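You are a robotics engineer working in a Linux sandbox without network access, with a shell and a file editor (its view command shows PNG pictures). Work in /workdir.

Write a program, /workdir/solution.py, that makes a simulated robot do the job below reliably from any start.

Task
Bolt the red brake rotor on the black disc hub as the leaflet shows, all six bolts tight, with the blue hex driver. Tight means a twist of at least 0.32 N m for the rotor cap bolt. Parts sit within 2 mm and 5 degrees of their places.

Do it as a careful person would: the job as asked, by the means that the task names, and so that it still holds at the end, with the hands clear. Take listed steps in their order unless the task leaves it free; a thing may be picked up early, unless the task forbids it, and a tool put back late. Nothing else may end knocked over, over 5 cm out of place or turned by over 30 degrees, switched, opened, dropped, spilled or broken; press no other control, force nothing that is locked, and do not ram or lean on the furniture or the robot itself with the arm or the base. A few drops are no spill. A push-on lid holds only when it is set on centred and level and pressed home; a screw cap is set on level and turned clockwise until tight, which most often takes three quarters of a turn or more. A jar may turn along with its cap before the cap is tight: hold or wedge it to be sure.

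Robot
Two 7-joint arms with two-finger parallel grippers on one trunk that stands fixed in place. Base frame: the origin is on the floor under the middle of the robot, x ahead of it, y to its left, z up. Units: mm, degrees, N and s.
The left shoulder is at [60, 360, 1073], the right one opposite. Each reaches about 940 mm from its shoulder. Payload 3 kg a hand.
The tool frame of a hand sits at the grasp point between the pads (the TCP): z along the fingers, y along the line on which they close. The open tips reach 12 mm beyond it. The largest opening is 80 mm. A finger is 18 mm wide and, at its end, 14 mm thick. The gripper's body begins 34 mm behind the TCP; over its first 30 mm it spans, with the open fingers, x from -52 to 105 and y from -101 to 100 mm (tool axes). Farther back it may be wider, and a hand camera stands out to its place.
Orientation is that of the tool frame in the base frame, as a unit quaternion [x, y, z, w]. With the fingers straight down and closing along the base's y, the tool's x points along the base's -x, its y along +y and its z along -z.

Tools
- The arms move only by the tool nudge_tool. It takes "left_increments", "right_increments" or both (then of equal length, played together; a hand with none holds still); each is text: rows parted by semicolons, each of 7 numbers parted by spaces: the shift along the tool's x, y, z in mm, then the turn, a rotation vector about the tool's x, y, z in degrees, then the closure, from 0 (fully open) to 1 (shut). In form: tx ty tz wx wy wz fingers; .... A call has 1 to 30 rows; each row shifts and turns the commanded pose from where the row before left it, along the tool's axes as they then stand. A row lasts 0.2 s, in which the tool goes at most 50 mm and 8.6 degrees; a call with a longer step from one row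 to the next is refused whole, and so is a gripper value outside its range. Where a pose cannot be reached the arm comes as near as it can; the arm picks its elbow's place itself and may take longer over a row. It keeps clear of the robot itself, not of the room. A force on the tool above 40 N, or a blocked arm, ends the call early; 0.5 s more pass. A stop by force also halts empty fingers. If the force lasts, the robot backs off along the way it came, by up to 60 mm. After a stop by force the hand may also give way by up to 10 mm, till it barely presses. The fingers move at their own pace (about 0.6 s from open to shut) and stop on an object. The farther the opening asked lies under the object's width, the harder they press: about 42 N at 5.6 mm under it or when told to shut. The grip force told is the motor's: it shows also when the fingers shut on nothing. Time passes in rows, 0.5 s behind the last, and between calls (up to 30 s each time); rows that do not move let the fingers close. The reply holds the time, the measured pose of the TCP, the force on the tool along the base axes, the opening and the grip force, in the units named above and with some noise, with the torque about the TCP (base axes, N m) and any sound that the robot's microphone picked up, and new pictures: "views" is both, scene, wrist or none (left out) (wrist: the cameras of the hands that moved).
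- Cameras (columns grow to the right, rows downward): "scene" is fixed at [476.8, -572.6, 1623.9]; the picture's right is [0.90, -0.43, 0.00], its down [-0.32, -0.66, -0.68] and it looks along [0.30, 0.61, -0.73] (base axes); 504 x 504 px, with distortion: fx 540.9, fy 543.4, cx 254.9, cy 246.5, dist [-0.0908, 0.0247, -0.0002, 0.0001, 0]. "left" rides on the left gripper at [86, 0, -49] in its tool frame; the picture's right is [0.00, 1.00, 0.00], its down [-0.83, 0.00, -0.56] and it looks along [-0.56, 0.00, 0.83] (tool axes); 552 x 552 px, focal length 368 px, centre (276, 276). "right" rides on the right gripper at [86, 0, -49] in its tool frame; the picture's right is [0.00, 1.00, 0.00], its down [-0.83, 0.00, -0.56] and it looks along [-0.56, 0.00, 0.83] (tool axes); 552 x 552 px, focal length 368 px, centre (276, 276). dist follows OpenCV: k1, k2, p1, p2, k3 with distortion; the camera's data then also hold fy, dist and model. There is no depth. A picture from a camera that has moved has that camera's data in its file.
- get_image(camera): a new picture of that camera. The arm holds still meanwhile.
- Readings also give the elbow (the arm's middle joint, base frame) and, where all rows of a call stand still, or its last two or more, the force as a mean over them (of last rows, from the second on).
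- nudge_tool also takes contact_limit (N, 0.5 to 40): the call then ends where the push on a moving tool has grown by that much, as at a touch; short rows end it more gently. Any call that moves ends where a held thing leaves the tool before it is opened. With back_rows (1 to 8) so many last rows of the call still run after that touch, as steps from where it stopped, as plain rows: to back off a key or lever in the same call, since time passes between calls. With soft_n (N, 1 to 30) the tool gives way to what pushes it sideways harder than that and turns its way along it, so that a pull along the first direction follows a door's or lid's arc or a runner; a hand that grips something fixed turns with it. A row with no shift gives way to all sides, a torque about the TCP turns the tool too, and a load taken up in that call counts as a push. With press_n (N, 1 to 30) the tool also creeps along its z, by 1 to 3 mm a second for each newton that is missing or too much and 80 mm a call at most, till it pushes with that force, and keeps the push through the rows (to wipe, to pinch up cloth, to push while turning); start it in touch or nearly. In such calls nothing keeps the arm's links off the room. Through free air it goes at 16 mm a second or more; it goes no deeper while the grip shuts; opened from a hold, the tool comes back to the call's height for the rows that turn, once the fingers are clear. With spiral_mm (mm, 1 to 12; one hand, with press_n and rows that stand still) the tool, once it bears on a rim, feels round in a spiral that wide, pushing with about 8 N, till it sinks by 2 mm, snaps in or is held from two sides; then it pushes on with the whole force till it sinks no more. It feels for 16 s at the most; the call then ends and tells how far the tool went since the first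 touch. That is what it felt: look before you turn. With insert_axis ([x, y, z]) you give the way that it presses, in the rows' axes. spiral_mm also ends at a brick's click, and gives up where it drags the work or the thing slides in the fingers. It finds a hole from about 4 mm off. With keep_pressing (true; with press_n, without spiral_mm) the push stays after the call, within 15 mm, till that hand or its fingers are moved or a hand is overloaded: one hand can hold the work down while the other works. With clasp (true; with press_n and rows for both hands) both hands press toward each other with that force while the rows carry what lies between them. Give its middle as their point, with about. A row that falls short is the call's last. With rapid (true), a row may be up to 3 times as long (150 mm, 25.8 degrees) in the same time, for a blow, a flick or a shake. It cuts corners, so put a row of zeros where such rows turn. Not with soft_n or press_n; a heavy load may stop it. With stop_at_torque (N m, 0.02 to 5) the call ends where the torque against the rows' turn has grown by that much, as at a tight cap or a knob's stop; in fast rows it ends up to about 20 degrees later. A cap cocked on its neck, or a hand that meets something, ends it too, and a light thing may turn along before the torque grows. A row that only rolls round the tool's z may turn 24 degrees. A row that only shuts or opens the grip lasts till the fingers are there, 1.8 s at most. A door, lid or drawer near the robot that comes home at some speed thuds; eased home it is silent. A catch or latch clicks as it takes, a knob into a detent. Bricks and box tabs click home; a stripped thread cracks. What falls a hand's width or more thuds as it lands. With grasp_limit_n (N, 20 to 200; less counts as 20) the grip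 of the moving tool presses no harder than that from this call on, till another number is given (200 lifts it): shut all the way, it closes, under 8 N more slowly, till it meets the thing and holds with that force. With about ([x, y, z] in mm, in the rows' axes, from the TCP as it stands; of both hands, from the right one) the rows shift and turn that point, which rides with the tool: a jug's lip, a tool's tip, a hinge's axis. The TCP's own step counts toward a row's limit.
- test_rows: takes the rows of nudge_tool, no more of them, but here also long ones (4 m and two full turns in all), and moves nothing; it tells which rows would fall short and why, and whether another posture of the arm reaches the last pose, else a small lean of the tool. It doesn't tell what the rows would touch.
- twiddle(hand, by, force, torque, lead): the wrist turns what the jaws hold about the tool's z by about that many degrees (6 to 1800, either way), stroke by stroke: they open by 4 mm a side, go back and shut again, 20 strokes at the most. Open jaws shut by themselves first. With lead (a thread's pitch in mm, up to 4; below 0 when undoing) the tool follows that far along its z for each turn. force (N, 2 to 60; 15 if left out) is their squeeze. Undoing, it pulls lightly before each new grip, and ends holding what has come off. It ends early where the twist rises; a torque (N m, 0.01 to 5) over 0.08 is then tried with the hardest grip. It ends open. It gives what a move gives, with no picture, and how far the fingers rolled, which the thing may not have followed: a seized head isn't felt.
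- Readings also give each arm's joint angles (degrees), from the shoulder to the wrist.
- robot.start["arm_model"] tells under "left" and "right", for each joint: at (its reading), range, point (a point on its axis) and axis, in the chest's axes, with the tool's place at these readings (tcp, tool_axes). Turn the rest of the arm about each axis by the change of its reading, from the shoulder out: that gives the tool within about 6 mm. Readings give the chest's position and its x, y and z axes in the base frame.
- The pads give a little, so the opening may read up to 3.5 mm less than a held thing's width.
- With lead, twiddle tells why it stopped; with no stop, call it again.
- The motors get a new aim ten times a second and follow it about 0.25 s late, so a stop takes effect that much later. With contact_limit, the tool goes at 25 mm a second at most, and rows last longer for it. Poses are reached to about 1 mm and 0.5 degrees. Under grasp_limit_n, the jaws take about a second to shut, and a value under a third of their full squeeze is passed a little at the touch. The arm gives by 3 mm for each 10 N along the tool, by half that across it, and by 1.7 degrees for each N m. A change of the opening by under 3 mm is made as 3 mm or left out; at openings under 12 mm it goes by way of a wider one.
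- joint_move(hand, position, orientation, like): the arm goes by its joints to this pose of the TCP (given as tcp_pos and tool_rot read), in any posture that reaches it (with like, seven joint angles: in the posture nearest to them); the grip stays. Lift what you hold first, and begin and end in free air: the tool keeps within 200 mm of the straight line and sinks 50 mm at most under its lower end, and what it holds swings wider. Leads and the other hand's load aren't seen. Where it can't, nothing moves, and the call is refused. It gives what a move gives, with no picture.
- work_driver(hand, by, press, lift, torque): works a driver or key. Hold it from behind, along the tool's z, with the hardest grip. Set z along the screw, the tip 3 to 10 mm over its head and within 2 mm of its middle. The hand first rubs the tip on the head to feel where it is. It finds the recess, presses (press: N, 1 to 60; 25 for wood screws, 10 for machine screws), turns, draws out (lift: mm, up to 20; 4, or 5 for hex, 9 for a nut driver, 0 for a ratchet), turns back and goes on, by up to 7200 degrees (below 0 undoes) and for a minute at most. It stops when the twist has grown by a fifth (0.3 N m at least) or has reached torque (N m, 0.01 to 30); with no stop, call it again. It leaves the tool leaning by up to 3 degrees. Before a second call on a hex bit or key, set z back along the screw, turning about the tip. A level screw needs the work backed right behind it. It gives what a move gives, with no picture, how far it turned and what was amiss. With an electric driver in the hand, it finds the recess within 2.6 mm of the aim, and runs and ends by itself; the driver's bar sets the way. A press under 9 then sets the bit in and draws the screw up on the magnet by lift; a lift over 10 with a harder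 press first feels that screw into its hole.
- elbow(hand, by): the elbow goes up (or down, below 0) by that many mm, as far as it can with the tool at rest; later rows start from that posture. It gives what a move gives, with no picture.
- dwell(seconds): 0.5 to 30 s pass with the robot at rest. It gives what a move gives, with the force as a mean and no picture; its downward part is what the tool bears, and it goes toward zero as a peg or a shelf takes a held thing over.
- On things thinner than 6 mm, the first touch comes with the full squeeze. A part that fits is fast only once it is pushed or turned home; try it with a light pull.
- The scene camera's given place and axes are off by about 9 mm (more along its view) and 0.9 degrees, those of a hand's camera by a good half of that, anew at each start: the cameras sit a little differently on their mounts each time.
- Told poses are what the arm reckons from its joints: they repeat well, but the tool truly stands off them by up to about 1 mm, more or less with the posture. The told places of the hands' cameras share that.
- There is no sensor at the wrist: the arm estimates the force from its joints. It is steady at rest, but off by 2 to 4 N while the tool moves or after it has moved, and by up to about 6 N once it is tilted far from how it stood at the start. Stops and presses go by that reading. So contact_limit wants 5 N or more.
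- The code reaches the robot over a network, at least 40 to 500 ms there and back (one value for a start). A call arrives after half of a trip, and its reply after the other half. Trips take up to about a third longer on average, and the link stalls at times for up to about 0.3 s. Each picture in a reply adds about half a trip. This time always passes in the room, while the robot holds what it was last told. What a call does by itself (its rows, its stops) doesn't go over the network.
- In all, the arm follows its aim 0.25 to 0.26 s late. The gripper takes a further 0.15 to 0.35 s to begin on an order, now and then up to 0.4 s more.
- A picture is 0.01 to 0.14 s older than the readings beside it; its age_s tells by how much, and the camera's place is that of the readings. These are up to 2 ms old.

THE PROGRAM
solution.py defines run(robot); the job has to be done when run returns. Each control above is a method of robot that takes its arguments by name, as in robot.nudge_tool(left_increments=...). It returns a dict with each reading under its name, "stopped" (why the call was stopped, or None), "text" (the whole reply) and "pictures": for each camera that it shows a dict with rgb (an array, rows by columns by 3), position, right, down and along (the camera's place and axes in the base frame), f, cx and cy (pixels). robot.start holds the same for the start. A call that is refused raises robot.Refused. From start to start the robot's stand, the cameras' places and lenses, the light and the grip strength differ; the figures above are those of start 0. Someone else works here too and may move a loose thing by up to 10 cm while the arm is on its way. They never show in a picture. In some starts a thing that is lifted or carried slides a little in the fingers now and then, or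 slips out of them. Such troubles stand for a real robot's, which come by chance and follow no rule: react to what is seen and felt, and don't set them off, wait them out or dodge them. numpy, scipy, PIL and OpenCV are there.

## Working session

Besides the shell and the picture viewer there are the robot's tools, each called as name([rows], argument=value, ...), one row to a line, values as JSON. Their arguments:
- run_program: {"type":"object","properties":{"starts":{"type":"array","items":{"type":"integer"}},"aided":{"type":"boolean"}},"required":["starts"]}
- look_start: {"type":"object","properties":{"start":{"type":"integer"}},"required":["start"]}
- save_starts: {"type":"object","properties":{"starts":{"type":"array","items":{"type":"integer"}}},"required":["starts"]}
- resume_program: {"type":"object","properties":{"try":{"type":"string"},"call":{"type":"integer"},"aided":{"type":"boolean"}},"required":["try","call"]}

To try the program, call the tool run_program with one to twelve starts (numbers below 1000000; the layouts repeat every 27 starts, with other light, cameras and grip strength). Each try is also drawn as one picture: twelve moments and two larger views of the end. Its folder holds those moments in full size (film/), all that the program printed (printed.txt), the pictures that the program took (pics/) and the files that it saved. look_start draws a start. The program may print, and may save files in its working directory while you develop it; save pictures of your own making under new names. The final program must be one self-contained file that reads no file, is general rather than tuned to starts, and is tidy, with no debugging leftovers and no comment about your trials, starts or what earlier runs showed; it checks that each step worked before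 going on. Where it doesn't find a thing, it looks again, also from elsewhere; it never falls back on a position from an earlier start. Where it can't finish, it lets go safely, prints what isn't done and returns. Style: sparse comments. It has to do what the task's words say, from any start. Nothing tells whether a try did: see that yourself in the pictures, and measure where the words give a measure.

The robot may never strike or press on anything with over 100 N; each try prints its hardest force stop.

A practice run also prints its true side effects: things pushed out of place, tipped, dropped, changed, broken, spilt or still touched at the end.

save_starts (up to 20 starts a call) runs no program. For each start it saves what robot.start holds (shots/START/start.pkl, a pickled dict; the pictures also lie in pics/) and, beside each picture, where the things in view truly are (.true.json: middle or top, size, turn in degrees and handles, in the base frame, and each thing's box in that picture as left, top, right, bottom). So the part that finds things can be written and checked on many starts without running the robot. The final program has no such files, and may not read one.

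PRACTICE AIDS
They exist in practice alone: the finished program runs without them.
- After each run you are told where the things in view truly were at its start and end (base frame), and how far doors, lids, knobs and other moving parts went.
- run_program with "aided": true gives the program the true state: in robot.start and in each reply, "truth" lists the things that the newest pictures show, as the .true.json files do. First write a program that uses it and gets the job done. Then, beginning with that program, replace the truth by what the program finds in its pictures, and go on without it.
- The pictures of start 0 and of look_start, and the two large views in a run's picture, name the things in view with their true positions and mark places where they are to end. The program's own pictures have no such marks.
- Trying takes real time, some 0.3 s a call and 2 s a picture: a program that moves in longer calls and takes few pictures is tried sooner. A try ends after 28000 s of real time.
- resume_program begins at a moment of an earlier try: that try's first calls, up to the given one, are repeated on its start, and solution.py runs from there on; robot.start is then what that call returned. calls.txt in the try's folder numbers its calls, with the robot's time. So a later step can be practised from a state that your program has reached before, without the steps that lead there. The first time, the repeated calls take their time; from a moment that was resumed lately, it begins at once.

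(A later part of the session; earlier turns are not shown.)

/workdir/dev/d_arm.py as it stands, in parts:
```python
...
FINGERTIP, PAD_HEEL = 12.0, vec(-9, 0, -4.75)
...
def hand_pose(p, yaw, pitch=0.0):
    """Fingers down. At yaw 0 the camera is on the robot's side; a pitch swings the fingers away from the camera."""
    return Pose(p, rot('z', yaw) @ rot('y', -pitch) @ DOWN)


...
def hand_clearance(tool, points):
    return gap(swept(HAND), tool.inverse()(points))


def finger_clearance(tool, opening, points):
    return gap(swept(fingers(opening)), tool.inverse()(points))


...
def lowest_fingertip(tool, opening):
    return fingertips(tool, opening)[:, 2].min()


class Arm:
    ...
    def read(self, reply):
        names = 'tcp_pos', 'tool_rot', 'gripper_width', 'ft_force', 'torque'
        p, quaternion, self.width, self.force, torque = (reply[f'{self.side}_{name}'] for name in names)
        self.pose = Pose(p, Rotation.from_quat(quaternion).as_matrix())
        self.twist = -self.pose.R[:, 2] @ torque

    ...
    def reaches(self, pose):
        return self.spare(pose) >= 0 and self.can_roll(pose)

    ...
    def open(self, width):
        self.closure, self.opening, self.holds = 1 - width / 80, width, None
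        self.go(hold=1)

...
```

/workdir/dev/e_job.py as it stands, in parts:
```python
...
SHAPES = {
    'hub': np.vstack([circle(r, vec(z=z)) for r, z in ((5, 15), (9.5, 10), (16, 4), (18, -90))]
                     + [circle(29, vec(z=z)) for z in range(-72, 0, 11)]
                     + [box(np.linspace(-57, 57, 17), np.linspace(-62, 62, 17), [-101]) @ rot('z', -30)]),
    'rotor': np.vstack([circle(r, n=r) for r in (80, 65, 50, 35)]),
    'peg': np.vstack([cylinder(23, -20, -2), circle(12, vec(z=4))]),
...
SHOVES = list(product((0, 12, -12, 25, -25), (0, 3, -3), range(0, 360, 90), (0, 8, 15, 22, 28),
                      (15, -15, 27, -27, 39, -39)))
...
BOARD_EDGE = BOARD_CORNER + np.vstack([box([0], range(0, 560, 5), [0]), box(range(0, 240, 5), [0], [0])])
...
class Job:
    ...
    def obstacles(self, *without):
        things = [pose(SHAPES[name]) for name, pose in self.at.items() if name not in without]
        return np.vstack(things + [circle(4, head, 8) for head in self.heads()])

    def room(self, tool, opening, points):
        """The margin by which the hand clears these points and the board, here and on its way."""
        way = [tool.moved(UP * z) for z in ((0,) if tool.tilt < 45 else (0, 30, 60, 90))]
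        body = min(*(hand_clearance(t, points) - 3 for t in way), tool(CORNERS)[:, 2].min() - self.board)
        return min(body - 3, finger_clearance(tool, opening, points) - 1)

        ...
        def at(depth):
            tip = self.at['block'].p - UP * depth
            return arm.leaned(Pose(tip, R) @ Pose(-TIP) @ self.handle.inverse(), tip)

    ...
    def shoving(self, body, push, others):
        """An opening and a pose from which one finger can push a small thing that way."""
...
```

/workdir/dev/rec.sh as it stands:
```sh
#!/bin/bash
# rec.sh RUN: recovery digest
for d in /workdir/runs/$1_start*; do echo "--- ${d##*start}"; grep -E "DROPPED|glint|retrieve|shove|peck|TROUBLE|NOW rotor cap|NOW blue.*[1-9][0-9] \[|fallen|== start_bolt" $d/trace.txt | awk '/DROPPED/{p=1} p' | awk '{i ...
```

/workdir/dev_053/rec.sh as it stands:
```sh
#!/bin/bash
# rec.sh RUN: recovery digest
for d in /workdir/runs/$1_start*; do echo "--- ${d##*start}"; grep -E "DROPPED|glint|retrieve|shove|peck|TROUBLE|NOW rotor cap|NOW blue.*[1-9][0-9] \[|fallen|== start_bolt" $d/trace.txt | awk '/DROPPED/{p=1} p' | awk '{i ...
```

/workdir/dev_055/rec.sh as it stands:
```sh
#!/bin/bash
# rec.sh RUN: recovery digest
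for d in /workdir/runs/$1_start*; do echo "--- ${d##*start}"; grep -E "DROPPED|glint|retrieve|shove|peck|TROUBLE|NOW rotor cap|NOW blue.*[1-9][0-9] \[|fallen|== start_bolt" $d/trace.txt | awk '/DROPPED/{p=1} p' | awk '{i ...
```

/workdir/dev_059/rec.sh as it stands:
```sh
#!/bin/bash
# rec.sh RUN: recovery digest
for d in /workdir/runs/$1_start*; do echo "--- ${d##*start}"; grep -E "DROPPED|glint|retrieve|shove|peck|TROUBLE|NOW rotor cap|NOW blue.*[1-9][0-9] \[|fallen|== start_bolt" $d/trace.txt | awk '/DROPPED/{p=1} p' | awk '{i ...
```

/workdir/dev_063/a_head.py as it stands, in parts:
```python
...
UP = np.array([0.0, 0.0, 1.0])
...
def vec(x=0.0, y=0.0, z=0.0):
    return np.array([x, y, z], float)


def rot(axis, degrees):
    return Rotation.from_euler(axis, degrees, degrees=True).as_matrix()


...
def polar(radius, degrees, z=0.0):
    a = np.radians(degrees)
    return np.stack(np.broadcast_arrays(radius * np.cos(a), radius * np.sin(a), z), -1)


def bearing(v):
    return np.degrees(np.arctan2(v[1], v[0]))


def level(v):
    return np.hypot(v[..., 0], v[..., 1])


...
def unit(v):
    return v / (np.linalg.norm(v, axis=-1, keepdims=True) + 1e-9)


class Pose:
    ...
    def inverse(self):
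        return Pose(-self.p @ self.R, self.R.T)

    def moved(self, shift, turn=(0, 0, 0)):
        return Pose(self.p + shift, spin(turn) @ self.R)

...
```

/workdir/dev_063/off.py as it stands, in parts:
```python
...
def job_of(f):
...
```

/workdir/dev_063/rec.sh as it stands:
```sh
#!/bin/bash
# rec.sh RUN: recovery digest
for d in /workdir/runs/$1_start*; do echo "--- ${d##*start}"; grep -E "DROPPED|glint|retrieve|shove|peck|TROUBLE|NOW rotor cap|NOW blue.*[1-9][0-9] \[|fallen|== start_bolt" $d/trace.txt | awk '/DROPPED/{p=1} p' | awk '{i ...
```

```bash
cd /workdir && dev/rec.sh 067 150 | awk '/^---/{n=0} n++<34'
```

```text
--- 184
89 DROPPED bolt 9 13 <716.3 -97.3 979.1 y-108.3 t0.2>
91 NOW [703.0 -154.0 812.0] -35.0 75 [805.0 820.0]
142 glint 0.2 score 18.2 [ 703.1 -153.9 812.5] [0.7 0.5 0.4 ]
142 retrieve 0 False None
143 shove [ 6.4 -24.1 0. ] 16.3 20 <684.8 -127.1 823.3 y-152.9 t22.0>
177 glint 0.2 score 18.7 [ 707.8 -162.6 812.6] [0.8 0.2 0.4]
177 retrieve 0 False None
178 shove [ 6.4 -24.1 0. ] 17.2 44 <684.5 -126.9 823.4 y-152.9 t22.0>
210 glint 0.2 score 19.5 [ 707.4 -162.9 812.1] [0.8 0.3 0.2]
210 retrieve 0 False None
211 shove [ 6.4 -24.1 0. ] 17.3 44 <684.1 -127.3 823.6 y-152.9 t22.0>
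244 glint 0.2 score 18.9 [ 707.9 -162.8 812.4 ] [0.8 0.3 0.4 ]
244 retrieve 0 False None
245 shove [ 6.4 -24.1 0. ] 17.3 44 <684.6 -127.1 823.2 y-152.9 t22.0>
278 glint 0.2 score 18.7 [ 708. -162.6 812.5] [0.8 0.2 0.4]
278 retrieve 0 False None
279 shove [ 6.4 -24.1 0. ] 17.2 44 <684.7 -126.9 823.2 y-152.9 t22.0>
312 glint 0.2 score 16.7 [ 708.1 -162.6 812.8] [0.8 0.2 0.4]
312 retrieve 0 False None
313 shove [ 6.4 -24.1 0. ] 17.2 44 <684.8 -127.0 823.6 y-152.9 t22.0>
347 glint 0.2 score 17.0 [ 708.0 -162.5 812.6] [0.8 0.2 0.3]
347 retrieve 0 False None
348 shove [ 6.4 -24.1 0. ] 17.2 44 <684.8 -126.9 823.5 y-153.0 t22.0>
381 glint 0.2 score 18.1 [ 708.3 -162.7 812.6 ] [0.8 0.3 0.4 ]
381 retrieve 0 False None
382 shove [ 6.4 -24.1 0. ] 17.3 44 <685.0 -127.1 823.3 y-152.9 t22.0>
414 glint 0.2 score 19.8 [ 708.1 -162.5 812.5] [0.8 0.3 0.4 ]
414 retrieve 0 False None
415 shove [ 6.4 -24.1 0. ] 17.2 44 <684.8 -126.8 823.3 y-152.9 t22.0>
449 glint 0.2 score 18.9 [ 708.2 -162.6 812.6] [0.8 0.2 0.4 ]
449 retrieve 0 False None
450 shove [ 6.4 -24.1 0. ] 17.2 44 <685.0 -126.9 823.4 y-153.0 t22.0>
484 glint 0.2 score 17.7 [ 713.4 -172.6 812.7] [0.8 0.2 0.4]
--- 185
106 DROPPED bolt 5 9 <725.2 -173.6 980.6 y-139.7 t0.2>
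108 NOW [767.0 -436.0 3.0] 99.0 75 [-4.0 11.0]
159 glint 0.1 score 8.0 [ 743.6 -129.7 825.3] [-0.5 -0.2 0.7]
168 glint 0.0 score 3.9 [697.3 -14.9 936.4] [-0.8 0.3 0.3]
185 glint 0.0 score 6.9 [ 740.3 -122.4 824.9 ] [ 0.9 -0.0 -0.2]
203 glint 0.0 score 5.9 [720.6 5.1 931.8] [ 0.7 -0.6 -0.2]
212 glint 0.0 score 6.8 [ 741.0 -128.8 832.5] [-0.2 -0.7 -0.6]
212 ## a bolt was not found
213 NOW [767.0 -436.0 3.0] 99.0 75 [-4.0 11.0]
264 glint 0.1 score 7.3 [ 743.6 -129.3 825.7] [-0.5 -0.3 0.7]
273 glint 0.0 score 3.3 [702.4 -13.7 944.3] [-0.9 0.0 0.3]
290 glint 0.0 score 4.7 [ 740.0 -121.9 825.6] [ 0.9 -0.0 -0.3]
308 glint 0.0 score 5.8 [721.0 5.1 930.2] [ 0.4 -0.7 -0.5]
317 glint 0.0 score 6.4 [ 740.6 -128.1 832.1] [-0.1 -0.8 -0.4]
317 ## a bolt was not found
318 NOW [767.0 -436.0 3.0] 99.0 75 [-4.0 11.0]
369 glint 0.0 score 7.0 [ 742.9 -129.8 826.1] [-0.5 -0.4 0.7]
378 glint 0.0 score 4.3 [707.4 -16.6 938.8] [-0.8 -0.4 0.2 ]
395 glint 0.0 score 4.7 [ 741.9 -127.3 828.3] [-0.3 -0.8 0.3]
413 glint 0.0 score 5.6 [722.5 -1.4 930.2] [0.0 0.9 0.1]
422 glint 0.0 score 0.8 [766.2 -31.6 930.8] [ 0.3 0.9 -0.0]
422 ## a bolt was not found
423 NOW [767.0 -436.0 3.0] 99.0 75 [-4.0 11.0]
474 glint 0.1 score 8.0 [ 743.7 -129.9 825.8] [-0.5 -0.3 0.7]
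483 glint 0.0 score 3.7 [696.8 -15.1 936.7] [-0.8 0.4 0.4]
500 glint 0.0 score 5.5 [ 740.6 -123.1 825.3] [ 0.9 -0.0 -0.2]
518 glint 0.0 score 6.1 [721.0 4.8 931.4] [ 0.7 -0.6 -0.2 ]
527 glint 0.0 score 6.8 [ 741.2 -129.6 832.4] [-0.2 -0.7 -0.6]
527 ## a bolt was not found
528 NOW [767.0 -436.0 3.0] 99.0 75 [-4.0 11.0]
579 glint 0.1 score 4.7 [ 745.3 -129.3 823.1] [-0.5 -0.3 0.7]
588 glint 0.0 score 3.2 [696.8 -17.1 936.2] [-0.0 -0.0 -1. ]
614 glint 0.0 score 6.0 [713.8 5.1 931.6] [-0.2 0.8 -0.5]
--- 186
107 DROPPED bolt 4 8 <677.8 -146.2 980.0 y-146.5 t0.3>
109 NOW [678.0 -288.0 803.0] -40.0 75 [796.0 811.0]
169 glint 0.3 score 24.1 [ 678.3 -288.2 802.5] [-0.7 -0.5 0.3]
170 retrieve 75 True [<670.8 -293.5 812.5 y-145.0 t0.0> <689.5 -224.3 845.9 y90.0 t63.8>]
 2 pecks 3.4
211 DROPPED bolt 6 10 <668.9 -97.6 980.0 y-131.2 t0.2>
265 glint 0.2 score 21.6 [ 680.2 -165.3 824.8] [0. 0.0 1. ]
265 retrieve 0 False None
265 ## there is no room for the hand where the part has fallen
--- 187
153 DROPPED bolt 2 6 <737.2 -248.0 979.6 y-162.3 t0.1>
201 DROPPED bolt 9 13 <707.2 -89.4 979.7 y-111.1 t0.2>
203 NOW [720.0 -151.0 815.0] -52.0 0 [809.0 822.0]
254 glint 0.2 score 20.5 [ 720.5 -151.6 815.3] [-0. -0. 1.]
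254 retrieve 0 False None
255 shove [ -0.3 -100. 0. ] 41.7 44 <743.1 -146.2 824.5 y-115.2 t22.0>
290 glint 0.1 score 13.8 [ 724.2 -163.4 812.3] [ 0.9 -0.2 0.3]
290 retrieve 0 False None
291 shove [-26.1 -96.5 0. ] 42.6 68 <720.1 -190.8 822.2 y176.8 t8.0>
326 glint 0.3 score 14.4 [ 685.2 -243.5 812.0] [-0.0 -1. 0.0]
327 retrieve 124 False [<685.3 -242.0 820.7 y88.4 t0.0> <760.2 -350.5 811.9 y-90.0 t0.0>]
368 glint 0.0 score 6.5 [ 744.0 -124.7 826.8] [-0.3 -0.8 0.3]
377 glint 0.0 score 2.4 [ 912.1 -175.9 822.9] [ 0.2 0.7 -0.6]
395 glint 0.3 score 24.1 [ 760.6 -347.9 803.7 ] [-0. 1. 0.0]
396 retrieve 100 False [<760.5 -338.4 812.4 y90.2 t0.0> <760.0 -350.3 811.9 y-90.0 t0.0>]
438 glint 0.0 score 6.0 [698.5 18.2 930.0] [-0.7 0.5 0.3 ]
447 glint 0.0 score 7.0 [ 743.8 -124.5 826.8] [-0.3 -0.8 0.3]
465 glint 0.3 score 21.8 [ 759.8 -340.0 803.3] [-0.0 -0.9 0.3]
466 retrieve 88 True [<759.7 -349.3 813.0 y-90.6 t0.0> <739.8 -273.7 845.4 y80.0 t63.0>]
 1 pecks 4.5
502 DROPPED bolt 1 5 <742.1 -269.5 979.8 y-170.2 t0.2>
504 NOW [740.0 -268.0 830.0] 2.0 32 [822.0 837.0]
556 glint 0.2 score 12.1 [ 740.0 -269.2 829.4] [-0.0 0.6 0.7]
557 retrieve 67 False [<740.5 -263.6 842.1 y-101.5 t15.0> <760.2 -350.4 813.6 y-30.0 t20.0>]
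597 glint 0.0 score 6.2 [ 743.3 -124.4 827.2] [-0.2 -0.9 0.3]
606 glint 0.0 score 2.9 [ 912.1 -175.8 823.1] [ 0.2 0.7 -0.6]
624 glint 0.4 score 23.2 [ 770.9 -355.2 803.0] [-0.8 0.4 0.3 ]
625 retrieve 107 True [<762.5 -351.1 812.7 y154.2 t0.0> <739.8 -273.7 845.3 y80.0 t63.7>]
 1 pecks 4.0
673 ===== start_bolt
--- 188
106 DROPPED bolt 7 11 <663.9 -72.1 979.6 y-123.5 t0.3>
108 NOW [673.0 -127.0 815.0] -60.0 0 [809.0 822.0]
160 glint 0.2 score 16.8 [ 674.4 -127.7 817.7] [-0.4 0.5 0.7]
160 retrieve 0 False None
161 shove [-25.7 -96.6 0. ] 44.0 68 <668.4 -153.2 826.8 y177.0 t22.0>
197 glint 0.2 score 14.5 [ 676.9 -132.6 811.4] [ 0.0 -0.9 0.3]
197 retrieve 0 False None
197 ## there is no room for the hand where the part has fallen
198 NOW [677.0 -133.0 812.0] -128.0 75 [806.0 819.0]
--- 189
108 DROPPED bolt 0 4 <688.7 -170.6 954.1 y-170.0 t0.3>
156 DROPPED bolt 8 12 <662.0 1.1 980.1 y-115.8 t0.2>
158 NOW [673.0 -66.0 815.0] -58.0 0 [809.0 822.0]
210 glint 0.3 score 17.9 [672.1 -66.0 815.9 ] [-0.0 -0. 1. ]
210 retrieve 0 False None
211 shove [ 0.0 -100. 0. ] 40.0 68 <670.4 -94.0 823.6 y-179.9 t8.0>
247 glint 0.2 score 14.7 [ 676.4 -164.5 811.7] [-0.0 -1. 0.0]
247 retrieve 0 False None
248 shove [ 0.0 -25. 0. ] 53.5 44 <699.1 -153.9 823.0 y-101.9 t15.0>
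282 glint 0.2 score 16.2 [ 674.2 -186.8 811.7] [-0.2 -0.9 0.0]
283 retrieve 25 False [<670.7 -195.5 821.2 y-118.2 t0.0> <709.4 -249.8 813.1 y-120.0 t0.0>]
331 glint 0.3 score 22.3 [ 714.4 -240.5 802.2] [-0.4 -0.8 0.2]
332 retrieve 61 True [<709.8 -248.6 812.2 y-119.2 t0.0> <689.1 -173.7 846.0 y90.0 t63.8>]
 1 pecks 4.4
369 DROPPED bolt 2 6 <683.8 -145.7 979.9 y-162.1 t0.3>
427 ===== start_bolt
--- 190
89 DROPPED bolt 8 12 <657.6 -69.2 978.9 y-116.4 t0.3>
91 NOW [634.0 -124.0 815.0] -57.0 0 [809.0 822.0]
143 glint 0.3 score 23.2 [ 634.0 -124.2 815.4] [0.0 0.0 1. ]
144 retrieve 11 True [<635.8 -123.5 829.4 y-158.9 t22.0> <590.0 -218.7 846.9 y-100.0 t22.8>]
 1 pecks 4.5
181 DROPPED bolt 3 7 <609.1 -178.3 979.9 y-154.8 t0.2>
183 NOW [590.0 -237.0 815.0] -30.0 180 [809.0 822.0]
235 glint 0.1 score 11.3 [ 589.4 -237.3 814.8] [ 0.0 0.0 -1. ]
236 retrieve 8 False [<588.6 -242.6 820.7 y80.8 t0.0> <609.7 -300.4 811.9 y-90.0 t0.0>]
278 glint 0.1 score 4.3 [688.0 38.3 931.1] [-0.8 0.4 0.0]
287 glint 0.1 score 3.5 [679.5 6.8 935.5] [-0.6 -0.0 -0.7]
305 glint 0.4 score 18.8 [ 609.6 -306.4 805.5] [-0.0 0.0 -1. ]
306 retrieve 238 False [<607.7 -303.8 813.7 y-54.8 t15.0> <609.8 -300.3 813.8 y-30.0 t20.0>]
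346 glint 0.1 score 4.7 [688.0 38.4 931.7] [-0.9 0.4 -0.0]
355 glint 0.1 score 3.6 [675.6 8.4 935.5] [-0.0 0.7 0.6]
373 glint 0.4 score 18.7 [ 620.6 -306.5 805.5] [-0. -0.0 -1. ]
374 retrieve 242 False [<619.8 -309.5 813.7 y74.9 t15.0> <609.8 -300.3 813.8 y-30.0 t20.0>]
416 glint 0.1 score 2.6 [680.9 9.4 945.1] [-0.2 0.6 0.7]
425 glint 0.0 score 4.0 [690.7 32.1 932.7] [ 0.8 0.0 -0.4]
443 glint 0.4 score 18.0 [ 620.3 -306.4 805.6] [-0.0 0. -1. ]
444 retrieve 223 False [<623.3 -306.7 813.7 y175.1 t15.0> <609.6 -300.3 813.8 y-30.0 t20.0>]
486 glint 0.1 score 3.7 [687.9 38.6 931.4] [-0.9 0.4 -0.0]
495 glint 0.1 score 3.7 [675.5 8.7 936.5] [-0.0 0.6 0.7]
513 glint 0.4 score 18.8 [ 620.6 -306.2 805.6 ] [-0. 0.0 -1. ]
514 retrieve 222 False [<620.2 -303.0 813.7 y-81.5 t15.0> <609.7 -300.3 813.8 y-30.0 t20.0>]
522 ## the fallen part is not in the fingers
523 NOW [560.0 -299.0 806.0] -101.0 180 [800.0 813.0]
575 glint 0.1 score 4.6 [688.0 38.3 931.5] [-0.9 0.4 -0.0]
584 glint 0.1 score 3.6 [677.0 9.4 935.5] [ 0.4 -0.8 0.1]
602 glint 0.4 score 19.0 [ 559.7 -299.2 805.8] [-0.0 -0. -1. ]
603 retrieve 248 False [<562.3 -297.6 813.7 y-148.3 t15.0> <610.0 -300.1 813.8 y-30.0 t20.0>]
644 glint 0.1 score 5.0 [699.9 29.9 930.2] [ 0.7 -0.6 0.1]
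653 glint 0.1 score 3.8 [676. 9.6 935.5] [ 0.1 -0.6 -0.7]
--- 191
105 DROPPED bolt 11 15 <696.2 12.4 978.8 y-92.4 t0.5>
107 NOW [680.0 -52.0 815.0] -34.0 0 [809.0 822.0]
159 glint 0.3 score 17.3 [679.7 -51.6 814.9] [-0.0 0.0 1. ]
159 retrieve 0 False None
159 ## there is no room for the hand where the part has fallen
160 NOW [680.0 -52.0 815.0] -34.0 0 [809.0 822.0]
--- 192
89 DROPPED bolt 9 13 <715.0 -96.3 978.1 y-108.3 t0.1>
91 NOW [691.0 -146.0 815.0] -48.0 0 [809.0 822.0]
143 glint 0.3 score 20.7 [ 691.2 -146.7 815.3] [-0.0 0.0 1. ]
144 retrieve 3 True [<693.0 -146.0 829.3 y-159.9 t22.0> <641.6 -271.6 846.8 y130.0 t22.0>]
 1 pecks 4.3
181 DROPPED bolt 8 12 <706.4 -119.1 978.8 y-116.4 t0.1>
183 NOW [678.0 -110.0 812.0] -159.0 75 [806.0 819.0]
235 glint 0.3 score 17.0 [ 677.5 -109.7 812.8] [-0.2 0.9 0.3]
235 retrieve 0 False None
236 shove [-86.4 50.2 0. ] 24.3 68 <652.8 -100.8 824.1 y-120.1 t22.0>
271 glint 0.2 score 17.1 [ 638.0 -102.3 812.2] [-0.9 0.1 0.3]
272 retrieve 1 False [<633.3 -100.8 823.6 y-40.3 t40.0> <660.2 -350.1 817.4 y90.0 t20.0>]
280 ## the fallen part is not in the fingers
281 NOW [641.0 -103.0 813.0] -88.0 76 [806.0 819.0]
333 glint 0.2 score 18.5 [ 640.8 -103.2 812.0] [-0.9 -0. 0.3]
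333 retrieve 0 False None
334 shove [-21.6 -12.4 0. ] 35.4 68 <673.1 -129.8 823.2 y-150.0 t22.0>
368 glint 0.2 score 16.1 [ 628.6 -116.6 812.3] [-0.9 -0.0 0.2]
369 retrieve 5 False [<623.4 -116.3 822.0 y166.5 t10.0> <660.8 -350.1 813.2 y-120.0 t15.0>]
409 glint 0.1 score 4.2 [730.1 -43.2 935.3] [-0.6 -0.1 -0.7]
418 glint 0.0 score 5.4 [745.0 -19.2 933.2] [-0.3 0.6 -0.7]
436 glint 0.4 score 22.4 [ 663.6 -345.3 802.9] [-0.4 -0.8 0.3]
437 retrieve 74 True [<659.4 -353.6 812.7 y-117.3 t0.0> <640.2 -273.3 845.6 y80.0 t61.4>]
 2 pecks 4.6
477 DROPPED bolt 5 9 <677.7 -183.8 979.3 y-139.1 t0.2>
479 NOW [653.0 -237.0 815.0] 12.0 0 [809.0 822.0]
531 glint 0.1 score 14.3 [ 651.6 -235.0 818.7] [ 0.4 -0.5 0.7]
531 retrieve 0 False None
532 shove [ -0.0 -100. 0. ] 49.5 44 <627.5 -217.9 825.5 y89.9 t0.0>
567 glint 0.3 score 15.8 [ 644.3 -298.9 812.0] [ 0.0 -0.9 0.3]
568 retrieve 67 True [<644.7 -308.1 821.8 y-87.5 t0.0> <640.3 -273.2 845.6 y80.0 t61.9>]
 2 pecks 4.0
617 ===== start_bolt
--- 193
105 DROPPED bolt 3 7 <731.4 -220.9 979.2 y-154.4 t0.1>
107 NOW [762.0 -271.0 812.0] -91.0 75 [806.0 819.0]
159 glint 0.2 score 15.0 [ 761.8 -271.2 812.2] [-0.9 -0.0 0.3]
160 retrieve 21 False [<767.3 -271.0 820.7 y-178.2 t0.0> <759.8 -349.7 813.2 y-120.0 t15.0>]
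199 glint 0.0 score 3.8 [ 744.7 -126.8 823.3] [-0.6 -0.3 0.7 ]
208 glint 0.0 score 7.3 [ 737.9 -127.1 828.2] [ 0.3 -0.6 0.7 ]
226 glint 0.4 score 22.8 [ 758.5 -352.5 802.0] [-0.4 -0.8 0.3]
227 retrieve 75 True [<754.1 -360.6 811.9 y-118.8 t0.0> <739.2 -272.7 845.5 y80.0 t61.0>]
 1 pecks 3.4
264 DROPPED bolt 6 10 <721.8 -146.1 979.3 y-131.2 t0.4>
266 NOW [733.0 -225.0 833.0] 164.0 0 [827.0 840.0]
318 glint 0.3 score 21.6 [ 733.0 -224.4 832.1] [ 0.0 -0.0 1. ]
319 retrieve 68 True [<733.4 -223.6 846.2 y-114.7 t28.0> <740.0 -268.8 846.8 y-90.0 t28.0>]
 1 pecks 3.5
354 DROPPED bolt 6 10 <721.1 -146.9 978.5 y-130.8 t0.5>
356 NOW [692.0 -173.0 812.0] 137.0 75 [806.0 819.0]
408 glint 0.3 score 14.5 [ 691.6 -173.1 812.3] [0.6 0.7 0.2]
409 retrieve 50 False [<689.6 -173.4 821.7 y-143.7 t0.0> <759.8 -349.6 812.6 y-90.0 t0.0>]
449 glint 0.0 score 6.2 [ 742.1 -127.2 828.2] [-0.5 -0.5 0.6 ]
458 glint 0.0 score 6.7 [696.7 11.1 933.8 ] [ 0.2 -0.7 0.6 ]
476 glint 0.3 score 21.3 [ 759.0 -347.4 802.6] [0.0 0.9 0.3]
477 retrieve 87 True [<759.4 -338.1 812.3 y87.7 t0.0> <739.3 -273.2 845.3 y80.0 t63.1>]
 1 pecks 4.5
522 ===== start_bolt
--- 194
107 DROPPED bolt 0 4 <689.2 -220.7 953.9 y-169.9 t0.3>
163 DROPPED bolt 4 8 <679.4 -148.3 979.0 y-147.2 t0.0>
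230 ## the rack was not felt where it was seen
272 ## the rack was not felt where it was seen
319 DROPPED bolt 8 12 <662.5 -51.5 979.8 y-116.5 t0.1>
321 NOW [673.0 -114.0 815.0] -57.0 0 [809.0 822.0]
373 glint 0.3 score 16.5 [ 675.8 -116.2 816.5] [-0.5 0.3 0.7]
373 retrieve 0 False None
374 shove [ -0.0 -25. 0. ] 21.0 44 <698.1 -85.4 824.3 y-65.1 t8.0>
407 glint 0.2 score 15.1 [ 679.2 -134.6 810.1] [-0.0 -1. 0.0]
407 retrieve 0 False None
407 ## there is no room for the hand where the part has fallen
408 NOW [678.0 -133.0 813.0] -176.0 89 [808.0 818.0]
--- 195
106 DROPPED bolt 4 8 <678.7 -98.2 979.7 y-146.6 t0.1>
108 NOW [691.0 -165.0 833.0] -88.0 0 [827.0 840.0]
160 glint 0.2 score 24.6 [ 691.0 -164.9 832.2] [-0.0 -0. 1. ]
161 retrieve 111 True [<688.5 -169.8 844.7 y-116.2 t0.0> <687.8 -175.4 845.8 y-110.0 t0.2>]
 1 pecks 4.3
196 DROPPED bolt 10 14 <656.0 50.0 979.0 y-100.5 t0.4>
198 NOW [668.0 -14.0 815.0] -33.0 0 [809.0 822.0]
249 glint 0.2 score 18.6 [667. -14.0 815.7] [-0.0 0.0 1. ]
250 retrieve 1 True [<665.8 -12.4 829.7 y-55.9 t22.0> <689.9 -168.2 847.2 y-100.0 t22.8>]
 1 pecks 4.3
287 DROPPED bolt 10 14 <654.3 49.3 978.5 y-99.9 t0.5>
289 NOW [666.0 4.0 812.0] 18.0 75 [805.0 820.0]
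341 glint 0.2 score 22.4 [665.9 4.1 812.0] [-0.1 0.9 0.3]
341 retrieve 0 False None
342 shove [24.1 -6.5 0. ] 12.6 68 <611.9 -2.8 823.2 y-80.0 t22.0>
375 glint 0.3 score 23.0 [684.5 4.5 811.9] [-0.0 0.9 0.3]
375 retrieve 0 False None
376 shove [25. -0.0 0. ] 12.9 68 <628.5 -3.1 823.2 y-90.0 t22.0>
409 glint 0.3 score 23.3 [693.2 4.7 812.1] [-0.0 0.9 0.3]
409 retrieve 0 False None
410 shove [24.1 6.4 0. ] 11.8 20 <698.2 1.2 823.4 y-75.0 t22.0>
443 glint 0.2 score 18.3 [716.2 4.5 812.1 ] [0.1 0.9 0.3]
444 retrieve 4 False [<716.4 10.0 823.5 y-71.8 t22.0> <709.6 -250.4 812.4 y-30.0 t0.0>]
484 glint 0.0 score -5.6 [854.5 1.9 831.0] [-0.1 0.9 0.3]
502 glint 0.3 score -8.7 [ 723.0 -250.4 801.1] [ 0.8 -0. 0.5]
511 glint 0.1 score -13.0 [ 718.6 -250.4 813.1] [1. 0.0 0.0]
529 glint 0.0 score 5.8 [638.9 83.3 930.1] [-0.8 0.4 0.0]
529 ## a bolt was not found
530 NOW [708.0 -327.0 803.0] -160.0 75 [796.0 811.0]
581 glint 0.0 score 11.7 [691.6 -27.0 825.3] [-0.3 -0.5 0.7]
607 glint 0.0 score 5.7 [635.2 89.8 929.9] [ 0.0 -0.9 0.1]
607 ## a bolt was not found
608 NOW [708.0 -327.0 803.0] -160.0 75 [796.0 811.0]
```

```bash
cd /workdir && cat dev/t84.py; cat dev/off.py | head -60; ls runs/067_start188/state* runs/067_start194/state* ; awk '$1>=163 && $1<=275' runs/067_start194/trace.txt | grep -E "TRUE|NOW|seen|TROUBLE|felt|====|stopped" | cut -c1-190
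```

```text
exec(open('/workdir/dev/off.py').read())
import time
def cases():
    for f in sorted(glob.glob('runs/05[0-9]_start*/trace.txt')):
        dropped = False
        for l in open(f):
            dropped |= 'TROUBLE the bolt is not in' in l
            m = re.search(r'^ *(\d+) .* score (\S+) \[(.*)\] \[(.*)\]', l) if ' glint ' in l and dropped else None
            if m and float(m[2]) > 8.1:
                dropped = False
                st = [s for s in sorted(glob.glob(f[:-9] + 'state_*')) if int(s.split('state_')[1][:4]) < int(m[1])]
                if st: yield f[5:17], st[-1], np.array(m[3].split(), float), unit(np.array(m[4].split(), float))
def category(job, bolt):
    rack, p = job.at['rack'], bolt(vec(z=-6.5))
    others = np.vstack([job.obstacles(), rack(BOARD_EDGE)])
    rod, body = bolt @ Pose(-UP * BOLT_LENGTH), bolt(SHAPES['bolt'])
    picks = job.pinches(FALLEN_BOLT, rod, body, others)
    r = 'STOW' if next(job.stowings(FALLEN_BOLT, rod, picks, others, rack(SLOTS[-1])), None) else 'LAY' if next(job.layings(FALLEN_BOLT, rod, body, picks, others), None) else None
    if not r:
        low = others[abs(others[:, 2] - p[2] - 8) < 11]
        def is_free(push):
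            x, y, _ = rack.inverse()(p + push)
            return x > -55 and abs(y + 110) > 15 and cdist(np.linspace(p, p + push)[:, :2], low[:, :2]).min(initial=9) > 3
        r = 'SHOVE' if any(job.shoving(body, push, others) for push in filter(is_free, (polar(25, way) for way in range(0, 360, 30)))) else 'NONE'
    return r, len(picks)
if __name__ == '__main__' and sys.argv[0].endswith('t84.py'):
  for name, st, p, axis in list(cases())[int(sys.argv[1])::2]:
    job = job_of(st); job.layings_made = 0; rack, hub = job.at['rack'], job.at['hub']
    if min(np.linalg.norm(p - rack(sl) + UP * 1.5) for sl in SLOTS) < 3: continue
    bolt = Pose(p, rot('z', bearing(axis)) @ rot('y', np.degrees(np.arccos(axis[2])))) @ Pose(UP * 6.5)
    t = time.time()
    print(name, rack.inverse()(p).round(), (p - hub.p).round(), 'r %.0f' % level(p - hub.p), axis[2].round(1), *category(job, bolt), '%.0f s' % (time.time() - t), flush=True)
import glob, pickle, sys, re
import os
exec(''.join(open(f'/workdir/{os.environ.get("DEV", "dev")}/{n}.py').read() for n in ('a_head', 'b_vis', 'c_parts', 'd_arm', 'e_job')))
np.set_printoptions(suppress=True, precision=2, linewidth=220)
Pose.__repr__ = lambda s: '<%.2f %.2f %.2f y%.2f t%.2f>' % (*s.p, s.yaw, s.tilt)
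def told_tcp(p):
    return (Pose(p['position'], np.array([p['right'], p['down'], p['along']]).T) @ CAMERA.inverse()).p
def dbg(*a):
    if VERBOSE: print(*a)
VERBOSE = False
def job_of(f):
    def rich(v):
        return Pose(*v[1:]) if isinstance(v, tuple) and v and isinstance(v[0], str) and v[0] == 'Pose' else {k: rich(x) for k, x in v.items()} if isinstance(v, dict) else v
    _, state = pickle.load(open(f, 'rb'))
    job = Job.__new__(Job)
    for side in ('left', 'right'):
        arm = Arm.__new__(Arm)
        vars(arm).update(rich(state.pop(side)), robot=None)
        setattr(job, side, arm)
    vars(job).update(rich(state))
    return job
def looks(pattern, where=None):
    for f in sorted(glob.glob(f'/workdir/runs/{pattern}/v*.pkl')):
        d = pickle.load(open(f, 'rb'))
        if where is None or d['where'] == where:
            v = View(d['picture'], d.get('tcp', told_tcp(d['picture'])), d['mount'], d['width']); v.file, v.truth, v.side = f, d['truth'], d['side']
            yield v
def after(v, word):
    n = int(v.file[-7:-4]); lines = open(v.file[:-8] + 'trace.txt').read().split('\n')
    i = next(k for k, l in enumerate(lines) if f' look {n} ' in l)
    for l in lines[i + 1:]:
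        if ' look ' in l: return
        if l[12:].startswith(word): return l[12:]
def pose_of(text):
    x, y, z, yaw = map(float, re.search(r'<(\S+) (\S+) (\S+) y(\S+) ', text).groups())
    return upright(vec(x, y, z), yaw)
def draw(v, parts, scale=3, crop=None):
    im = cv2.resize(v.rgb.astype(np.uint8), None, fx=scale, fy=scale, interpolation=cv2.INTER_CUBIC)
    for model, pose in parts:
        e = find_edges(v, model, pose, 2)
        for uv in v.project(pose(e[:, :3])):
            cv2.circle(im, tuple(np.round((uv + .5) * scale - .5).astype(int)), 1, (0, 255, 0), -1)
    if crop is not None:
        c = (v.project(crop[0]) * scale).astype(int); h = crop[1] * scale
        im = cv2.copyMakeBorder(im, h, h, h, h, cv2.BORDER_CONSTANT)[max(c[1], 0):max(c[1], 0) + 2 * h, max(c[0], 0):max(c[0], 0) + 2 * h]
    return im
def sheet(ims, cols=4, name='/workdir/v/a.png'):
    h, w = max(i.shape[0] for i in ims), max(i.shape[1] for i in ims)
    out = np.zeros((h * -(-len(ims) // cols), w * cols, 3), np.uint8)
    for k, i in enumerate(ims):
        out[k // cols * h:k // cols * h + i.shape[0], k % cols * w:k % cols * w + i.shape[1]] = i
    cv2.imwrite(name, out[..., ::-1])
runs/067_start188/state_0039_survey.pkl
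runs/067_start188/state_0055_move_hub.pkl
runs/067_start188/state_0095_mount_rotor.pkl
runs/067_start188/state_0105_take_bolt.pkl
runs/067_start188/state_0107_trouble.pkl
runs/067_start188/state_0143_survey.pkl
runs/067_start188/state_0180_recover_bolt.pkl
runs/067_start188/state_0197_trouble.pkl
runs/067_start194/state_0039_survey.pkl
runs/067_start194/state_0056_move_hub.pkl
runs/067_start194/state_0096_mount_rotor.pkl
runs/067_start194/state_0106_take_bolt.pkl
runs/067_start194/state_0108_trouble.pkl
runs/067_start194/state_0152_survey.pkl
runs/067_start194/state_0162_take_bolt.pkl
runs/067_start194/state_0164_trouble.pkl
runs/067_start194/state_0224_survey.pkl
runs/067_start194/state_0230_trouble.pkl
runs/067_start194/state_0266_survey.pkl
runs/067_start194/state_0272_trouble.pkl
runs/067_start194/state_0308_survey.pkl
runs/067_start194/state_0318_take_bolt.pkl
runs/067_start194/state_0320_trouble.pkl
runs/067_start194/state_0356_survey.pkl
runs/067_start194/state_0390_recover_bolt.pkl
runs/067_start194/state_0407_trouble.pkl
 164  285.5 ##### TROUBLE the bolt is not in the fingers
 164  285.5 ===== trouble
 165  285.5         NOW red brake rotor [651.00 46.00 931.00] -90.00 0 [930.00 932.00]
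 165  285.5         NOW blue hex driver [800.00 -170.00 871.00] -90.00 0 [809.00 933.00]
 165  285.5         NOW black disc hub [651.00 46.00 877.00] -90.00 0 [809.00 945.00]
 166  285.5         NOW red brake rotor [651.00 46.00 931.00] -90.00 0 [930.00 932.00]
 166  285.5         NOW blue hex driver [800.00 -170.00 871.00] -90.00 0 [809.00 933.00]
 166  285.5         NOW black disc hub [651.00 46.00 877.00] -90.00 0 [809.00 945.00]
 224  383.4 ===== survey
 227  387.6 seen rack <691.89 -150.66 826.52 y-0.34 t0.00> 0.62 moved [ 0.43 -0.95  0.  ] tried 0
 227  387.6 seen bolt <692.08 -220.69 831.52 y0.00 t0.00> 0.70 moved [ 0.6  -0.03  0.  ] tried 0
 229  391.6     r go 11 <691.70 -221.00 840.80 y-170.36 t0.16> e [0. 0. 0.] f [0.60 2.00 1.70] tw 0.04 w 14.00 g 0.10 stopped in row 8 (right hand): the force on the tool changed by as much 
 230  393.1     r go 9 <691.60 -221.00 840.80 y-170.36 t0.16> e [0. 0. 0.] f [0.80 2.20 1.60] tw 0.03 w 14.00 g 0.00 stopped in row 4 (right hand): the force on the tool changed by as much a
 230  393.1 ##### TROUBLE the rack was not felt where it was seen
 230  393.1 ===== trouble
 231  393.1         NOW red brake rotor [651.00 46.00 931.00] -90.00 0 [930.00 932.00]
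 231  393.1         NOW blue hex driver [800.00 -170.00 871.00] -90.00 0 [809.00 933.00]
 231  393.1         NOW black disc hub [651.00 46.00 877.00] -90.00 0 [809.00 945.00]
 232  393.1         NOW red brake rotor [651.00 46.00 931.00] -90.00 0 [930.00 932.00]
 232  393.1         NOW blue hex driver [800.00 -170.00 871.00] -90.00 0 [809.00 933.00]
 232  393.1         NOW black disc hub [651.00 46.00 877.00] -90.00 0 [809.00 945.00]
 264  449.0         TRUE spare bolt [1051.00 -510.00 805.00] -101.00 74 [798.00 813.00]
 266  451.8 ===== survey
 269  455.9 seen rack <691.93 -150.81 826.52 y-0.32 t0.00> 0.64 moved [ 0.29 -1.12  0.  ] tried 0
 269  455.9 seen bolt <692.21 -220.78 831.52 y0.00 t0.00> 0.75 moved [0.66 0.03 0.  ] tried 0
 271  459.8     r go 11 <692.50 -220.80 840.80 y-170.48 t0.16> e [0. 0. 0.] f [0.60 1.80 0.00] tw 0.02 w 13.70 g 0.00 stopped in row 8 (right hand): the force on the tool changed by as much 
 272  461.4     r go 9 <692.40 -220.70 840.80 y-170.48 t0.16> e [0. 0. 0.] f [0.50 1.70 -0.20] tw 0.02 w 13.70 g 0.10 stopped in row 4 (right hand): the force on the tool changed by as much 
 272  461.4 ##### TROUBLE the rack was not felt where it was seen
 272  461.4 ===== trouble
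 273  461.4         NOW red brake rotor [651.00 46.00 931.00] -90.00 0 [930.00 932.00]
 273  461.4         NOW blue hex driver [800.00 -170.00 871.00] -90.00 0 [809.00 933.00]
 273  461.4         NOW black disc hub [651.00 46.00 877.00] -90.00 0 [809.00 945.00]
 273  461.4         NOW spare bolt [1003.00 -545.00 805.00] 31.00 74 [798.00 813.00]
 274  461.4         NOW red brake rotor [651.00 46.00 931.00] -90.00 0 [930.00 932.00]
 274  461.4         NOW blue hex driver [800.00 -170.00 871.00] -90.00 0 [809.00 933.00]
 274  461.4         NOW black disc hub [651.00 46.00 877.00] -90.00 0 [809.00 945.00]
 274  461.4         NOW spare bolt [1003.00 -545.00 805.00] 31.00 74 [798.00 813.00]
```

```bash
cd /workdir && grep -E " cal | rack | felt |seen bolt| rotor <" runs/067_start194/trace.txt | cut -c1-150; cat > dev/t111.py <<'EOF'
exec(open('/workdir/dev/t84.py').read())
def bolt_of(p, axis):
    axis = unit(np.array(axis, float)); return Pose(p, rot('z', bearing(axis)) @ rot('y', np.degrees(np.arccos(axis[2])))) @ Pose(UP * 6.5)
job = job_of('runs/067_start188/state_0197_trouble.pkl')
bolt = bolt_of([676.9, -132.6, 811.4], [0, -.95, .3]); rack = job.at['rack']; print(rack, job.at['hub'], job.board)
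others = np.vstack([job.obstacles(), rack(BOARD_EDGE)]); body = bolt(SHAPES['bolt']); print(body[:,2].min())
middle = body.mean(0); low = others[abs(others[:, 2] - middle[2] - 8) < 11]
for push in (polar(length, rack.yaw + way) for length in (25, 55, 100) for way in range(0, 360, 15)):
    x, y, _ = rack.inverse()(middle + push); track = np.linspace(middle, middle + push)
    free = x > -55 and abs(y + 110) > 15 and cdist(track[:, :2], low[:, :2]).min(initial=9) > 3
    if free: print(push, job.shoving(body, push, others))
EOF
python3 dev/t111.py
```

```text
  16   26.2 cal [ 2.9  -2.03  3.23 -0.33  0.41  0.34] [0.81 0.97 0.94]
  16   26.2 rotor <760.74 189.28 838.52 y-9.99 t0.00>
  25   43.9 cal [-0.56  2.96  7.84 -0.35  0.31  0.05] [0.85 0.92 1.00]
  25   43.9 rack <690.45 -149.87 829.09 y-0.16 t0.00>
  65  117.3 seen rotor <760.53 189.33 838.46 y-9.94 t0.09> 0.73 moved [-0.21  0.05 -0.06] tried 0
  71  127.0 seen rotor <650.81 45.34 960.40 y-30.07 t0.50> 0.64 moved [-0.41 -0.11 -1.65] tried 0
  73  129.8 seen rotor <651.07 45.62 937.94 y-30.02 t0.23> 0.66 moved [0.05 0.12 0.07] tried 0
  96  170.1 cal [-0.68  3.36  7.67 -0.11  0.33 -0.02] [0.83 0.77 0.73 0.70]
  96  170.1 rotor <651.80 45.97 932.72 y-30.00 t0.00>
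  99  180.5 seen rack <689.38 -151.90 829.09 y-0.23 t0.00> 0.47 moved [-1.07 -2.03  0.  ] tried 24
  99  180.5 seen bolt <688.62 -220.87 834.09 y0.00 t0.00> 1.00 moved [-0.48  1.03  0.  ] tried 0
 102  187.1 felt [ 0.68  0.77 -1.99]
 128  223.9 cal [-0.4   3.34  7.82 -0.16  0.21  0.06] [0.78 0.62 0.71 0.70]
 128  223.9 rotor <651.85 46.09 932.90 y-30.10 t0.00>
 144  255.8 rack <691.42 -149.69 826.52 y-0.28 t0.00>
 155  272.1 seen rack <691.70 -150.82 826.52 y-0.26 t0.00> 0.62 moved [ 0.28 -1.13  0.  ] tried 0
 155  272.1 seen bolt <692.22 -220.86 831.52 y0.00 t0.00> 0.80 moved [ 0.83 -0.04  0.  ] tried 0
 158  277.4 felt [-0.62  0.06  1.08]
 184  312.9 cal [-0.33  3.29  7.77 -0.16  0.18  0.08] [0.76 0.71 0.76 0.69]
 184  312.9 rotor <651.81 46.15 933.26 y-30.11 t0.00>
 216  371.3 rack <691.46 -149.71 826.52 y-0.33 t0.00>
 227  387.6 seen rack <691.89 -150.66 826.52 y-0.34 t0.00> 0.62 moved [ 0.43 -0.95  0.  ] tried 0
 227  387.6 seen bolt <692.08 -220.69 831.52 y0.00 t0.00> 0.70 moved [ 0.6  -0.03  0.  ] tried 0
 230  393.1 ##### TROUBLE the rack was not felt where it was seen
 250  420.7 cal [-0.24  3.31  7.82 -0.17  0.13  0.11] [0.82 0.69 0.71 0.65]
 250  420.7 rotor <651.52 46.15 933.39 y-30.15 t0.00>
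 258  439.5 rack <691.64 -149.69 826.52 y-0.31 t0.00>
 269  455.9 seen rack <691.93 -150.81 826.52 y-0.32 t0.00> 0.64 moved [ 0.29 -1.12  0.  ] tried 0
 269  455.9 seen bolt <692.21 -220.78 831.52 y0.00 t0.00> 0.75 moved [0.66 0.03 0.  ] tried 0
 272  461.4 ##### TROUBLE the rack was not felt where it was seen
 292  488.9 cal [-0.71  3.37  7.76 -0.1   0.36 -0.03] [0.85 0.82 0.74 0.69]
 292  488.9 rotor <651.84 45.26 930.15 y-29.96 t0.00>
 300  507.2 rack <689.99 -151.35 826.52 y0.01 t0.00>
 311  524.2 seen rack <688.33 -153.12 826.52 y-0.09 t0.00> 0.49 moved [-1.67 -1.77  0.  ] tried 24
 311  524.2 seen bolt <687.70 -222.62 831.52 y0.00 t0.00> 1.00 moved [-0.52  0.5   0.  ] tried 0
 314  531.2 felt [ 0.2   0.12 -1.62]
 340  569.1 cal [-0.51  3.35  7.71 -0.1   0.28  0.03] [0.81 0.85 0.77 0.71]
 340  569.1 rotor <652.07 45.13 930.15 y29.96 t0.00>
 348  587.7 rack <690.22 -151.69 826.52 y-0.10 t0.00>
 390  695.4 rack <689.97 -151.78 826.52 y-0.08 t0.00>
<689.63 -149.59 826.80 y0.07 t0.00> <650.06 47.99 929.35 y-30.22 t0.00> 808.804171522277
807.0586894472996
[25.    0.03  0.  ] None
[-0.03 25.    0.  ] None
[-6.5  24.14  0.  ] None
[-12.53  21.63   0.  ] None
[-17.7   17.65   0.  ] None
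[-21.67  12.47   0.  ] None
[-24.16   6.44   0.  ] None
[-25.    -0.03   0.  ] None
[-24.14  -6.5    0.  ] None
[-21.63 -12.53   0.  ] None
[-17.65 -17.7    0.  ] None
[-12.47 -21.67   0.  ] None
[ -6.44 -24.16   0.  ] None
[  0.03 -25.     0.  ] None
[55.    0.07  0.  ] None
[-0.07 55.    0.  ] None
[-14.3   53.11   0.  ] None
[-27.56  47.6    0.  ] None
[-38.94  38.84   0.  ] None
[-38.84 -38.94   0.  ] None
[-27.44 -47.67   0.  ] None
[-14.17 -53.14   0.  ] None
[  0.07 -55.     0.  ] None
[100.     0.13   0.  ] None
[ -0.13 100.     0.  ] None
[-26.01  96.56   0.  ] None
[-25.76 -96.63   0.  ] None
[   0.13 -100.      0.  ] None
```

```bash
cd /workdir && cat >> dev/t111.py <<'EOF'
print('----')
push = vec(0, -25); ground, way = body[:, 2].min(), bearing(push)
oth = others[(others[:, 2] > ground + 2) & (level(others - body[0]) < 260)]
res = []
for skew, aside, turn, pitch, y in SHOVES:
    R, opening = hand_pose(push, way + turn + skew, pitch).R, 2 * abs(y) - 10
    start = Pose(body.mean(0) + polar(aside, way + 90) - 11 * unit(push) - R @ vec(0, y, FINGERTIP), R)
    start.p[2] += ground + 1.2 - lowest_fingertip(start, opening)
    while finger_clearance(start, opening, body) < 1.5: start.p -= 2 * unit(push)
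    st = [start.moved(push * s) for s in np.linspace(0, 1, 6)]
    res.append((min(job.room(p, opening, oth) for p in st), min(hand_clearance(p, oth) for p in st), min(finger_clearance(p, opening, oth) for p in st), all(job.right.reaches(p) for p in st), skew, aside, turn, pitch, y))
for r in sorted(res, reverse=True)[:15]: print(np.round(r, 1))
print()
for r in sorted(res, key=lambda r: -r[2])[:15]: print(np.round(r, 1))
EOF
sed -i 's/^    if free: print(push, job.shoving.*/    pass/' dev/t111.py; python3 dev/t111.py
```

```text
<689.63 -149.59 826.80 y0.07 t0.00> <650.06 47.99 929.35 y-30.22 t0.00> 808.804171522277
807.0586894472996
----
[-0.2 22.5  0.8  1.   0.  -3.  90.  22.  39. ]
[-0.2 10.5  0.8  1.   0.  -3.  90.  22.  27. ]
[-0.2 20.4  0.8  1.   0.  -3.  90.  15.  39. ]
[-0.2  8.4  0.8  1.   0.  -3.  90.  15.  27. ]
[-0.6 20.4  0.4  1.   0.  -3.  90.   8.  39. ]
[-0.6  8.4  0.4  1.   0.  -3.  90.   8.  27. ]
[ -0.7   5.3   0.9   1.  -25.   -3.  180.   22.   27. ]
[-1. 26.  0.  1. 12. -3. 90. 22. 39.]
[-1.  24.7  0.   1.  12.   0.  90.  22.  39. ]
[-1.  24.6  0.   1.  12.  -3.  90.  15.  39. ]
[-1.  23.7  0.   1.  12.   0.  90.  15.  39. ]
[-1.  23.6  0.   1.  12.   3.  90.  22.  39. ]
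[-1.  23.4  0.   1.  12.  -3.  90.   8.  39. ]
[-1. 23.  0.  1. 12.  3. 90. 15. 39.]
[-1.  22.6  0.   1.  12.   3.  90.   8.  39. ]

[ -6.    0.    3.7   1.    0.   -3.    0.    0.  -27. ]
[ -6.    0.    3.7   1.    0.   -3.    0.    0.  -39. ]
[ -6.    0.    3.7   1.    0.   -3.    0.   22.  -27. ]
[ -6.    0.    3.7   1.    0.   -3.    0.   22.  -39. ]
[ -6.    0.    3.7   1.    0.   -3.    0.   28.  -27. ]
[ -6.    0.    3.7   1.    0.   -3.    0.   28.  -39. ]
[ -6.    0.    3.7   1.    0.   -3.  180.    0.   27. ]
[ -6.    0.    3.7   1.    0.   -3.  180.    0.   39. ]
[ -6.    0.    3.7   1.    0.   -3.  180.    8.   27. ]
[ -6.    0.    3.7   1.    0.   -3.  180.    8.   39. ]
[ -6.    0.    3.7   1.    0.   -3.  180.   15.   27. ]
[ -6.    0.    3.7   1.    0.   -3.  180.   15.   39. ]
[ -6.    0.    3.7   1.    0.   -3.  180.   22.   27. ]
[ -6.    0.    3.7   1.    0.   -3.  180.   22.   39. ]
[ -6.    0.    3.7   1.    0.   -3.  180.   28.   27. ]
```

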